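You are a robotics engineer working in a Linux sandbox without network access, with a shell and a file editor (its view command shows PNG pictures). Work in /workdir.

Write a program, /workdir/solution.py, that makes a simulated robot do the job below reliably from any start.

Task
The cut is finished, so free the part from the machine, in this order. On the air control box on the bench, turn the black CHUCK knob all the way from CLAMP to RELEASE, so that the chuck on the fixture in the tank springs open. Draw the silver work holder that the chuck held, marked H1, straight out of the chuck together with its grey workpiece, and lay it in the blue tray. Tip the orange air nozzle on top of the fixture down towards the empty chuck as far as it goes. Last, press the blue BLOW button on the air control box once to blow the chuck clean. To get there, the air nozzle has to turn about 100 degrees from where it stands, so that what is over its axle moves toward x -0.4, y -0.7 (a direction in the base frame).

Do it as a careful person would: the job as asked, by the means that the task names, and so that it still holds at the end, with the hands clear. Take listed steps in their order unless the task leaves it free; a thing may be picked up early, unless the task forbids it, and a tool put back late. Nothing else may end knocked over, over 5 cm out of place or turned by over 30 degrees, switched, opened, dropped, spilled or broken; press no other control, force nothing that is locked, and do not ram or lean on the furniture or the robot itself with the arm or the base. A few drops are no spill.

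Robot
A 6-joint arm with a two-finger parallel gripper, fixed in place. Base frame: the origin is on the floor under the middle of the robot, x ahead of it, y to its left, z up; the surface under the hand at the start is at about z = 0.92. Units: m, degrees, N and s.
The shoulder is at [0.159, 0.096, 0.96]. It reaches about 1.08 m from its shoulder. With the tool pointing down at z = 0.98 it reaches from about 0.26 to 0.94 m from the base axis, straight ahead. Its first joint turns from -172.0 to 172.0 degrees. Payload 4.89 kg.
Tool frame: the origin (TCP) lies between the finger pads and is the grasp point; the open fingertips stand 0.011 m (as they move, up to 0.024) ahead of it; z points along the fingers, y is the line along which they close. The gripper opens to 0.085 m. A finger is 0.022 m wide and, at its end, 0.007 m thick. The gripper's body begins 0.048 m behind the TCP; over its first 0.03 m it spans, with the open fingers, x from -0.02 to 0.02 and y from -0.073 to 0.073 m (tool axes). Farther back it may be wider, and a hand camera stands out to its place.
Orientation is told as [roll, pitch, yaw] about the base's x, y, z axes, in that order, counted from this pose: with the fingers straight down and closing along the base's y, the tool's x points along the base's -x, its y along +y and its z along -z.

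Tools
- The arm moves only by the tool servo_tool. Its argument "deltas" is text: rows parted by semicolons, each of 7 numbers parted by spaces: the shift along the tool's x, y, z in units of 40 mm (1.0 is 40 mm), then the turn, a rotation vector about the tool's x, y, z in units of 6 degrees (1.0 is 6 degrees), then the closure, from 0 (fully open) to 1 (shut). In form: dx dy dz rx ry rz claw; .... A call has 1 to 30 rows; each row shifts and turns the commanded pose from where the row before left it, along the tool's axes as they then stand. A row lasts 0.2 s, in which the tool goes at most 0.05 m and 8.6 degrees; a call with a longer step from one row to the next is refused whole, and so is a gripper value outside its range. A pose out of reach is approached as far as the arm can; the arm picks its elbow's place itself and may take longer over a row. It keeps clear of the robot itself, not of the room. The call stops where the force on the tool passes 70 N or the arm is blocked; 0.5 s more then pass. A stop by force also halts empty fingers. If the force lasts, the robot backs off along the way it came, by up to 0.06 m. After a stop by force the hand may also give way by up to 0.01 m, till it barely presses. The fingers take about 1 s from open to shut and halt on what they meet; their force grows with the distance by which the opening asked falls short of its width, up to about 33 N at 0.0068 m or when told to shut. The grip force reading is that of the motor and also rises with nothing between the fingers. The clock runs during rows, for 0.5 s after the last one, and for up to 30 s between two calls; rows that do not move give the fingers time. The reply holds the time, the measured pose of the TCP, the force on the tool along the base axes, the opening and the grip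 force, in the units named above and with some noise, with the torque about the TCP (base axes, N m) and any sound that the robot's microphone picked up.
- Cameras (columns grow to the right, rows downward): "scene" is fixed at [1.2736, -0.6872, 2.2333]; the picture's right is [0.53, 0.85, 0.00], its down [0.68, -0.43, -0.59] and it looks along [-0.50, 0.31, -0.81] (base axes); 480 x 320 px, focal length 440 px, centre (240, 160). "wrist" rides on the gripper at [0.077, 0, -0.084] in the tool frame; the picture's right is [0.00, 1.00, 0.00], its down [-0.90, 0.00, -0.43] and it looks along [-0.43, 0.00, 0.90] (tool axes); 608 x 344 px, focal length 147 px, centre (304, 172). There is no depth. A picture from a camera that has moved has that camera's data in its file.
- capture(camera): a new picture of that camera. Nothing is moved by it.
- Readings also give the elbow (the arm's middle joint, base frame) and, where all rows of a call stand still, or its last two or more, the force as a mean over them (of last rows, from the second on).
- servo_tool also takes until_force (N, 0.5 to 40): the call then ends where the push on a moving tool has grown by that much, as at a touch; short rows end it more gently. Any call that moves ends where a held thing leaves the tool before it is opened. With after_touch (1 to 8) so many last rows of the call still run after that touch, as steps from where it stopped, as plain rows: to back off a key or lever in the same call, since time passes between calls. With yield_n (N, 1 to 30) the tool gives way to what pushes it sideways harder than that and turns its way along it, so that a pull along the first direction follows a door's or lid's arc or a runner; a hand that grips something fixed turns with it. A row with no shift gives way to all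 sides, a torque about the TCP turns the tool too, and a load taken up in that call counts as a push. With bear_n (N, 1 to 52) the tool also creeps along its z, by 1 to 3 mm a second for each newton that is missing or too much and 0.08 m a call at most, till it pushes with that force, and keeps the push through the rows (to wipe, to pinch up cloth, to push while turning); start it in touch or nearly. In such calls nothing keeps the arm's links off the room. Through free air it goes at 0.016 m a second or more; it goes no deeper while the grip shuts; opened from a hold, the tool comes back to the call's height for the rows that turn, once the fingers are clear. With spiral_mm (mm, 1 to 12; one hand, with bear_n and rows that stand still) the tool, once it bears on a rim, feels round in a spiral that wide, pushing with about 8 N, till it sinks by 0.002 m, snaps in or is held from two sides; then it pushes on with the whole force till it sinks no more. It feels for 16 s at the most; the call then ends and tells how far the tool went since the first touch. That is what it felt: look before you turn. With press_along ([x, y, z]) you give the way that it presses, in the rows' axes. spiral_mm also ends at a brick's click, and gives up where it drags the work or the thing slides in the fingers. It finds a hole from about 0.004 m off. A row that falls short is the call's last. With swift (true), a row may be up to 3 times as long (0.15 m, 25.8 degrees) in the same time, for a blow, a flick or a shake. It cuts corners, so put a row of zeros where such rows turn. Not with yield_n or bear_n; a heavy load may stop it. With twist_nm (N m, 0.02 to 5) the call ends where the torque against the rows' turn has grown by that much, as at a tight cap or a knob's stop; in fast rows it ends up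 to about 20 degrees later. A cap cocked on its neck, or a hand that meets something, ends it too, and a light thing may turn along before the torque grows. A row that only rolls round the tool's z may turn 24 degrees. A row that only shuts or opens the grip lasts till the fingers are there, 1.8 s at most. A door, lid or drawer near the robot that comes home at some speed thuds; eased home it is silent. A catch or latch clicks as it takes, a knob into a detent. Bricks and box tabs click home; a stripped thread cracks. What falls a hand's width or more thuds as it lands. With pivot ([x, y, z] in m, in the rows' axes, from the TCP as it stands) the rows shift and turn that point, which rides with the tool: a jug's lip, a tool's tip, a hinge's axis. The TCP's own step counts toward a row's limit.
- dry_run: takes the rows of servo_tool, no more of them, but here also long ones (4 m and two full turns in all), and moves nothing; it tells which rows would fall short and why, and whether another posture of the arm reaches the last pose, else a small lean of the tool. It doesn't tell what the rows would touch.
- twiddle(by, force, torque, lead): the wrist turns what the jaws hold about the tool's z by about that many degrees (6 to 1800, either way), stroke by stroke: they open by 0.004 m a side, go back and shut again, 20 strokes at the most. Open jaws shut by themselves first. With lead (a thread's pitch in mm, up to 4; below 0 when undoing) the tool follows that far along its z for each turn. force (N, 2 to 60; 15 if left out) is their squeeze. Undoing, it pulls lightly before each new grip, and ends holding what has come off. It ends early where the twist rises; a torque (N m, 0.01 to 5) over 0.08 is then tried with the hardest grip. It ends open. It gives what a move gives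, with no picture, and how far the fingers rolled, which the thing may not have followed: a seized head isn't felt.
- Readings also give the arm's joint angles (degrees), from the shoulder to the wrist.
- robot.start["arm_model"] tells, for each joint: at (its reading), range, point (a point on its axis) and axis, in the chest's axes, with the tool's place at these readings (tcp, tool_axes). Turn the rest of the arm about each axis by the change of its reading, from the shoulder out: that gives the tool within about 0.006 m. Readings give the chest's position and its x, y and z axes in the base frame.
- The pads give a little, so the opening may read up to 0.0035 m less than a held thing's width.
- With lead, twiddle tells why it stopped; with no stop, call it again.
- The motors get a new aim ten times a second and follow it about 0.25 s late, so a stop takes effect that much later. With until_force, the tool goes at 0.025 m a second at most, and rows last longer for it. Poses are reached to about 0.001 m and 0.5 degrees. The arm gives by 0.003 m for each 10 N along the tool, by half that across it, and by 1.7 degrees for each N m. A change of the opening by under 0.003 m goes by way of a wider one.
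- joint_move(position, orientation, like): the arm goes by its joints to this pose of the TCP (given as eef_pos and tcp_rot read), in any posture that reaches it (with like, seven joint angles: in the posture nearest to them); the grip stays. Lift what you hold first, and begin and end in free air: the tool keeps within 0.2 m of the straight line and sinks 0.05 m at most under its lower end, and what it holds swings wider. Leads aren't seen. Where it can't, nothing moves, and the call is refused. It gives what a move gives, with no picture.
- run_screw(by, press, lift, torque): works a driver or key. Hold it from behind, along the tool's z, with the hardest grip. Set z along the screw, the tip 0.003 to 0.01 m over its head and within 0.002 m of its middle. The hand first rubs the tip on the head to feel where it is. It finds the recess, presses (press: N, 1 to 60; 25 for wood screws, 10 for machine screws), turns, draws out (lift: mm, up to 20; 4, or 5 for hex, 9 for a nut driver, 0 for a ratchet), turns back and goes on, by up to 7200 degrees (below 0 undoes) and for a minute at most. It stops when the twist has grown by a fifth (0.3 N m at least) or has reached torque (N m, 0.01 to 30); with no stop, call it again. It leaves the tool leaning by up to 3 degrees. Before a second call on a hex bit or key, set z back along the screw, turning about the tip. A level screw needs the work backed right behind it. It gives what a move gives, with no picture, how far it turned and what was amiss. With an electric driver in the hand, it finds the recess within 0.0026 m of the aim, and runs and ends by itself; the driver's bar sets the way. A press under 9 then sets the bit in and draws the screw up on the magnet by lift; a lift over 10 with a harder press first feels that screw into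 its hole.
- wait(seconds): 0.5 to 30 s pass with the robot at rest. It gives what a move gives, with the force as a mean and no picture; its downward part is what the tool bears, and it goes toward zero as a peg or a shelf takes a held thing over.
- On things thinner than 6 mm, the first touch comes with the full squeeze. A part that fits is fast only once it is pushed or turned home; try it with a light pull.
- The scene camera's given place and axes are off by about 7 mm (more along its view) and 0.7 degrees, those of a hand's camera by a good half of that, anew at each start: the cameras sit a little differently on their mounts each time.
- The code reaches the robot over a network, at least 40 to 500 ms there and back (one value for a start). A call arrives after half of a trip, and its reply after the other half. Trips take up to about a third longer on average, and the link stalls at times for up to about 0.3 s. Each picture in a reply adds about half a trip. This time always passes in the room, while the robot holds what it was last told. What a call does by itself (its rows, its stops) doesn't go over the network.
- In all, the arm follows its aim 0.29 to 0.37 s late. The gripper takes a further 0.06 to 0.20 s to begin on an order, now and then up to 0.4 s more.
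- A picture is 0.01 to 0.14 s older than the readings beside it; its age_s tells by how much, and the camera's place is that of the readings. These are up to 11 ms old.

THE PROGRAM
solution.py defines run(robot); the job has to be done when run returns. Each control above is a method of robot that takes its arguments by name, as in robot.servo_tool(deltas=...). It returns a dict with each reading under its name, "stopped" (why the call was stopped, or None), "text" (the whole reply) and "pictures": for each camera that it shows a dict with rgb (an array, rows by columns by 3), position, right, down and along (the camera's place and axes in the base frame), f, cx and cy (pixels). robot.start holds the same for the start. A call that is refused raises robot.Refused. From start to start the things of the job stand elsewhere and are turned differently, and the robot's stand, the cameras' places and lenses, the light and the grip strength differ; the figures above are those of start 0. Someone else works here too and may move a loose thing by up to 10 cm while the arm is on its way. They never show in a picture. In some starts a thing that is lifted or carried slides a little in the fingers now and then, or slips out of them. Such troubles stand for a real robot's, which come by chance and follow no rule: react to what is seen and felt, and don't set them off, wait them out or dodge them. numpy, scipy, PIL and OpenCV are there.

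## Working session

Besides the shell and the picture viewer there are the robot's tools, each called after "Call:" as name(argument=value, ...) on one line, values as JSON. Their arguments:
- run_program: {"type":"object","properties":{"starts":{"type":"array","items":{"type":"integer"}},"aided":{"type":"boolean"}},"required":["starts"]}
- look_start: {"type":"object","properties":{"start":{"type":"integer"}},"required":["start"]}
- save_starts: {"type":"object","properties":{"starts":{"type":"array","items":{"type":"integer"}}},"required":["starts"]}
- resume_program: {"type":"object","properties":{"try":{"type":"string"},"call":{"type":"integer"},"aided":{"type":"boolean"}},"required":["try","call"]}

Start 0 reads:
t: 0.0
eef_pos: [0.4388, -0.1974, 1.2342]
tcp_rot: [0.0, 0.0, 0.0]
wrist_force: [-0.1, 0.4, 0.2]
wrist_torque: [-0.01, -0.04, -0.05]
width: 0.0853
grip_force: 0.1
joint angles: [-45.8, -10.0, 0.0, 85.6, 75.6, 90.0, -45.8]
elbow: [0.0124, 0.0588, 1.378]
chest position: [0.0001, -0.0001, 0.9599]
chest axes: [[1.0, 0.0, 0.0], [0.0, 1.0, 0.0], [0.0, 0.0, 1.0]]
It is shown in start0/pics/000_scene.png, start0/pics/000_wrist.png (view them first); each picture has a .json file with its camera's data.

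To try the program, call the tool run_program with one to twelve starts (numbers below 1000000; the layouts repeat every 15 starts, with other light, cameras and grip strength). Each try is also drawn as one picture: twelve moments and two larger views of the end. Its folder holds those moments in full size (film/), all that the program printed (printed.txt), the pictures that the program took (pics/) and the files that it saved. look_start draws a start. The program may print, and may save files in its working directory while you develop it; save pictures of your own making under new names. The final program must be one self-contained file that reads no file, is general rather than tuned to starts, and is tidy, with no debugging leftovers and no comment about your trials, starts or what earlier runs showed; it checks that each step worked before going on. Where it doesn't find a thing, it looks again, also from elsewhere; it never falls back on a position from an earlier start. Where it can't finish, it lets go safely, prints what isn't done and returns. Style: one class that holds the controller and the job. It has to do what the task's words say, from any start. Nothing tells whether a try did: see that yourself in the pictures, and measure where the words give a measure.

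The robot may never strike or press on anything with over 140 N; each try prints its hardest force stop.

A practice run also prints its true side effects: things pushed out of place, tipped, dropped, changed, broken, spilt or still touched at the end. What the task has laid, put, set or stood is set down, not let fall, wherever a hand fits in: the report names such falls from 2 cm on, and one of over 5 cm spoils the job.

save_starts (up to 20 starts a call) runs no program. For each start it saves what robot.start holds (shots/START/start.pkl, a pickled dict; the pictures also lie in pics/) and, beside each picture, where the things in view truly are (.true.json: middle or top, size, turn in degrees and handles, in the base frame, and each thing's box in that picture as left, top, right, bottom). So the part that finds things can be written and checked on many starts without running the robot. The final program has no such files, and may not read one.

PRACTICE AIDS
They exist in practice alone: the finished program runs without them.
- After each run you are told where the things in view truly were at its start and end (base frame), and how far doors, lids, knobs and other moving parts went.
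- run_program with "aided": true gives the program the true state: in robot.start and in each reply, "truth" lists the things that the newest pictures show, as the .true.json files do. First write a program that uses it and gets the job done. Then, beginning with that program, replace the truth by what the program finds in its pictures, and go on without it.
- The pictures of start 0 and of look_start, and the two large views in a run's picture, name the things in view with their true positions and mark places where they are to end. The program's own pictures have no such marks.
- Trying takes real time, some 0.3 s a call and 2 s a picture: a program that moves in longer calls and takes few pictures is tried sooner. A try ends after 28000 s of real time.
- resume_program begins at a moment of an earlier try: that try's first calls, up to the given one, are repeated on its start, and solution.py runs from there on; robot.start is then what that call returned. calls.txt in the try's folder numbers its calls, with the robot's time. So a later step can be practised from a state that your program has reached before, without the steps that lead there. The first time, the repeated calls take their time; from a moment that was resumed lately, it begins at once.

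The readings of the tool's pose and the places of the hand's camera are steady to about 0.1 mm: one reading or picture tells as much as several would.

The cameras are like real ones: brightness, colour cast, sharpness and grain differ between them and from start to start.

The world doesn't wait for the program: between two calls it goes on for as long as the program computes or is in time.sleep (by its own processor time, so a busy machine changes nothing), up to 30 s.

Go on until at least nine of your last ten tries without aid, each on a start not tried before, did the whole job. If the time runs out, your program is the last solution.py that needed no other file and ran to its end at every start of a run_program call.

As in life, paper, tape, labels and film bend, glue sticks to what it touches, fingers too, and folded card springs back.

```bash
cd /workdir; ls -laR . | head -50; cat start0/pics/*.json; nproc; free -g; python3 -c "import cv2, scipy, numpy; print(cv2.__version__, scipy.__version__, numpy.__version__)"
```

```text
.:
total 16
drwxr-xr-x  4 agent agent 4096 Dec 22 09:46 .
drwxr-xr-x 22 root  root  4096 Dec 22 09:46 ..
drwxr-xr-x  2 agent agent 4096 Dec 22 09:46 pics
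drwxr-xr-x  3 agent agent 4096 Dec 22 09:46 start0

./pics:
total 8
drwxr-xr-x 2 agent agent 4096 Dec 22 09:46 .
drwxr-xr-x 4 agent agent 4096 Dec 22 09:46 ..

./start0:
total 12
drwxr-xr-x 3 agent agent 4096 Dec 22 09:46 .
drwxr-xr-x 4 agent agent 4096 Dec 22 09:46 ..
drwxr-xr-x 2 agent agent 4096 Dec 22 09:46 pics

./start0/pics:
total 552
drwxr-xr-x 2 agent agent   4096 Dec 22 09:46 .
drwxr-xr-x 3 agent agent   4096 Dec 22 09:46 ..
-rw-r--r-- 1 agent agent    197 Jan  1  1970 000_scene.json
-rw-r--r-- 1 agent agent 234411 Jan  1  1970 000_scene.png
-rw-r--r-- 1 agent agent    192 Jan  1  1970 000_wrist.json
-rw-r--r-- 1 agent agent 310085 Jan  1  1970 000_wrist.png
{"position": [1.2736, -0.6872, 2.2333], "right": [0.5314, 0.8471, 0.0], "down": [0.6836, -0.4289, -0.5905], "along": [-0.5003, 0.3138, -0.807], "f": 439.6, "cx": 240.0, "cy": 160.0, "age_s": 0.019}{"position": [0.3622, -0.1974, 1.3181], "right": [0.0005, 1.0, 0.0008], "down": [0.9028, -0.0008, 0.43], "along": [0.43, 0.0004, -0.9028], "f": 147.2, "cx": 304.0, "cy": 172.0, "age_s": 0.025}2
               total        used        free      shared  buff/cache   available
Mem:               3           0           3           0           0           3
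Swap:              0           0           0
4.12.0 1.16.1 2.3.5
```

View /workdir/start0/pics/000_scene.png

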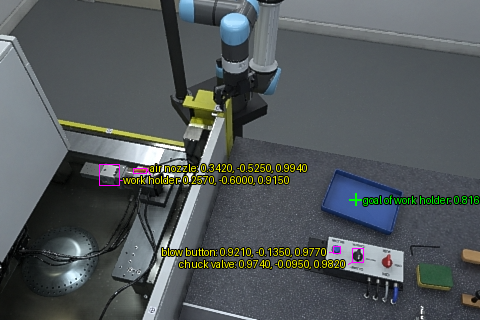

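View /workdir/start0/pics/000_wrist.png

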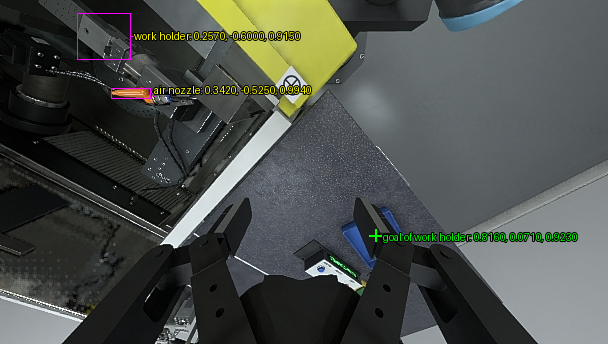

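Call:
save_starts(starts=[0,1,2,3,4,5,6,7,8,9,10,11,12,13,14,15,16,17,18,19])

```text
shots/0: start.pkl, pics/000_scene.true.json, pics/000_wrist.true.json
shots/1: start.pkl, pics/000_scene.true.json, pics/000_wrist.true.json
shots/2: start.pkl, pics/000_scene.true.json, pics/000_wrist.true.json
shots/3: start.pkl, pics/000_scene.true.json, pics/000_wrist.true.json
shots/4: start.pkl, pics/000_scene.true.json, pics/000_wrist.true.json
shots/5: start.pkl, pics/000_scene.true.json, pics/000_wrist.true.json
shots/6: start.pkl, pics/000_scene.true.json, pics/000_wrist.true.json
shots/7: start.pkl, pics/000_scene.true.json, pics/000_wrist.true.json
shots/8: start.pkl, pics/000_scene.true.json, pics/000_wrist.true.json
shots/9: start.pkl, pics/000_scene.true.json, pics/000_wrist.true.json
shots/10: start.pkl, pics/000_scene.true.json, pics/000_wrist.true.json
shots/11: start.pkl, pics/000_scene.true.json, pics/000_wrist.true.json
shots/12: start.pkl, pics/000_scene.true.json, pics/000_wrist.true.json
shots/13: start.pkl, pics/000_scene.true.json, pics/000_wrist.true.json
shots/14: start.pkl, pics/000_scene.true.json, pics/000_wrist.true.json
shots/15: start.pkl, pics/000_scene.true.json, pics/000_wrist.true.json
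shots/16: start.pkl, pics/000_scene.true.json, pics/000_wrist.true.json
shots/17: start.pkl, pics/000_scene.true.json, pics/000_wrist.true.json
shots/18: start.pkl, pics/000_scene.true.json, pics/000_wrist.true.json
shots/19: start.pkl, pics/000_scene.true.json, pics/000_wrist.true.json
```

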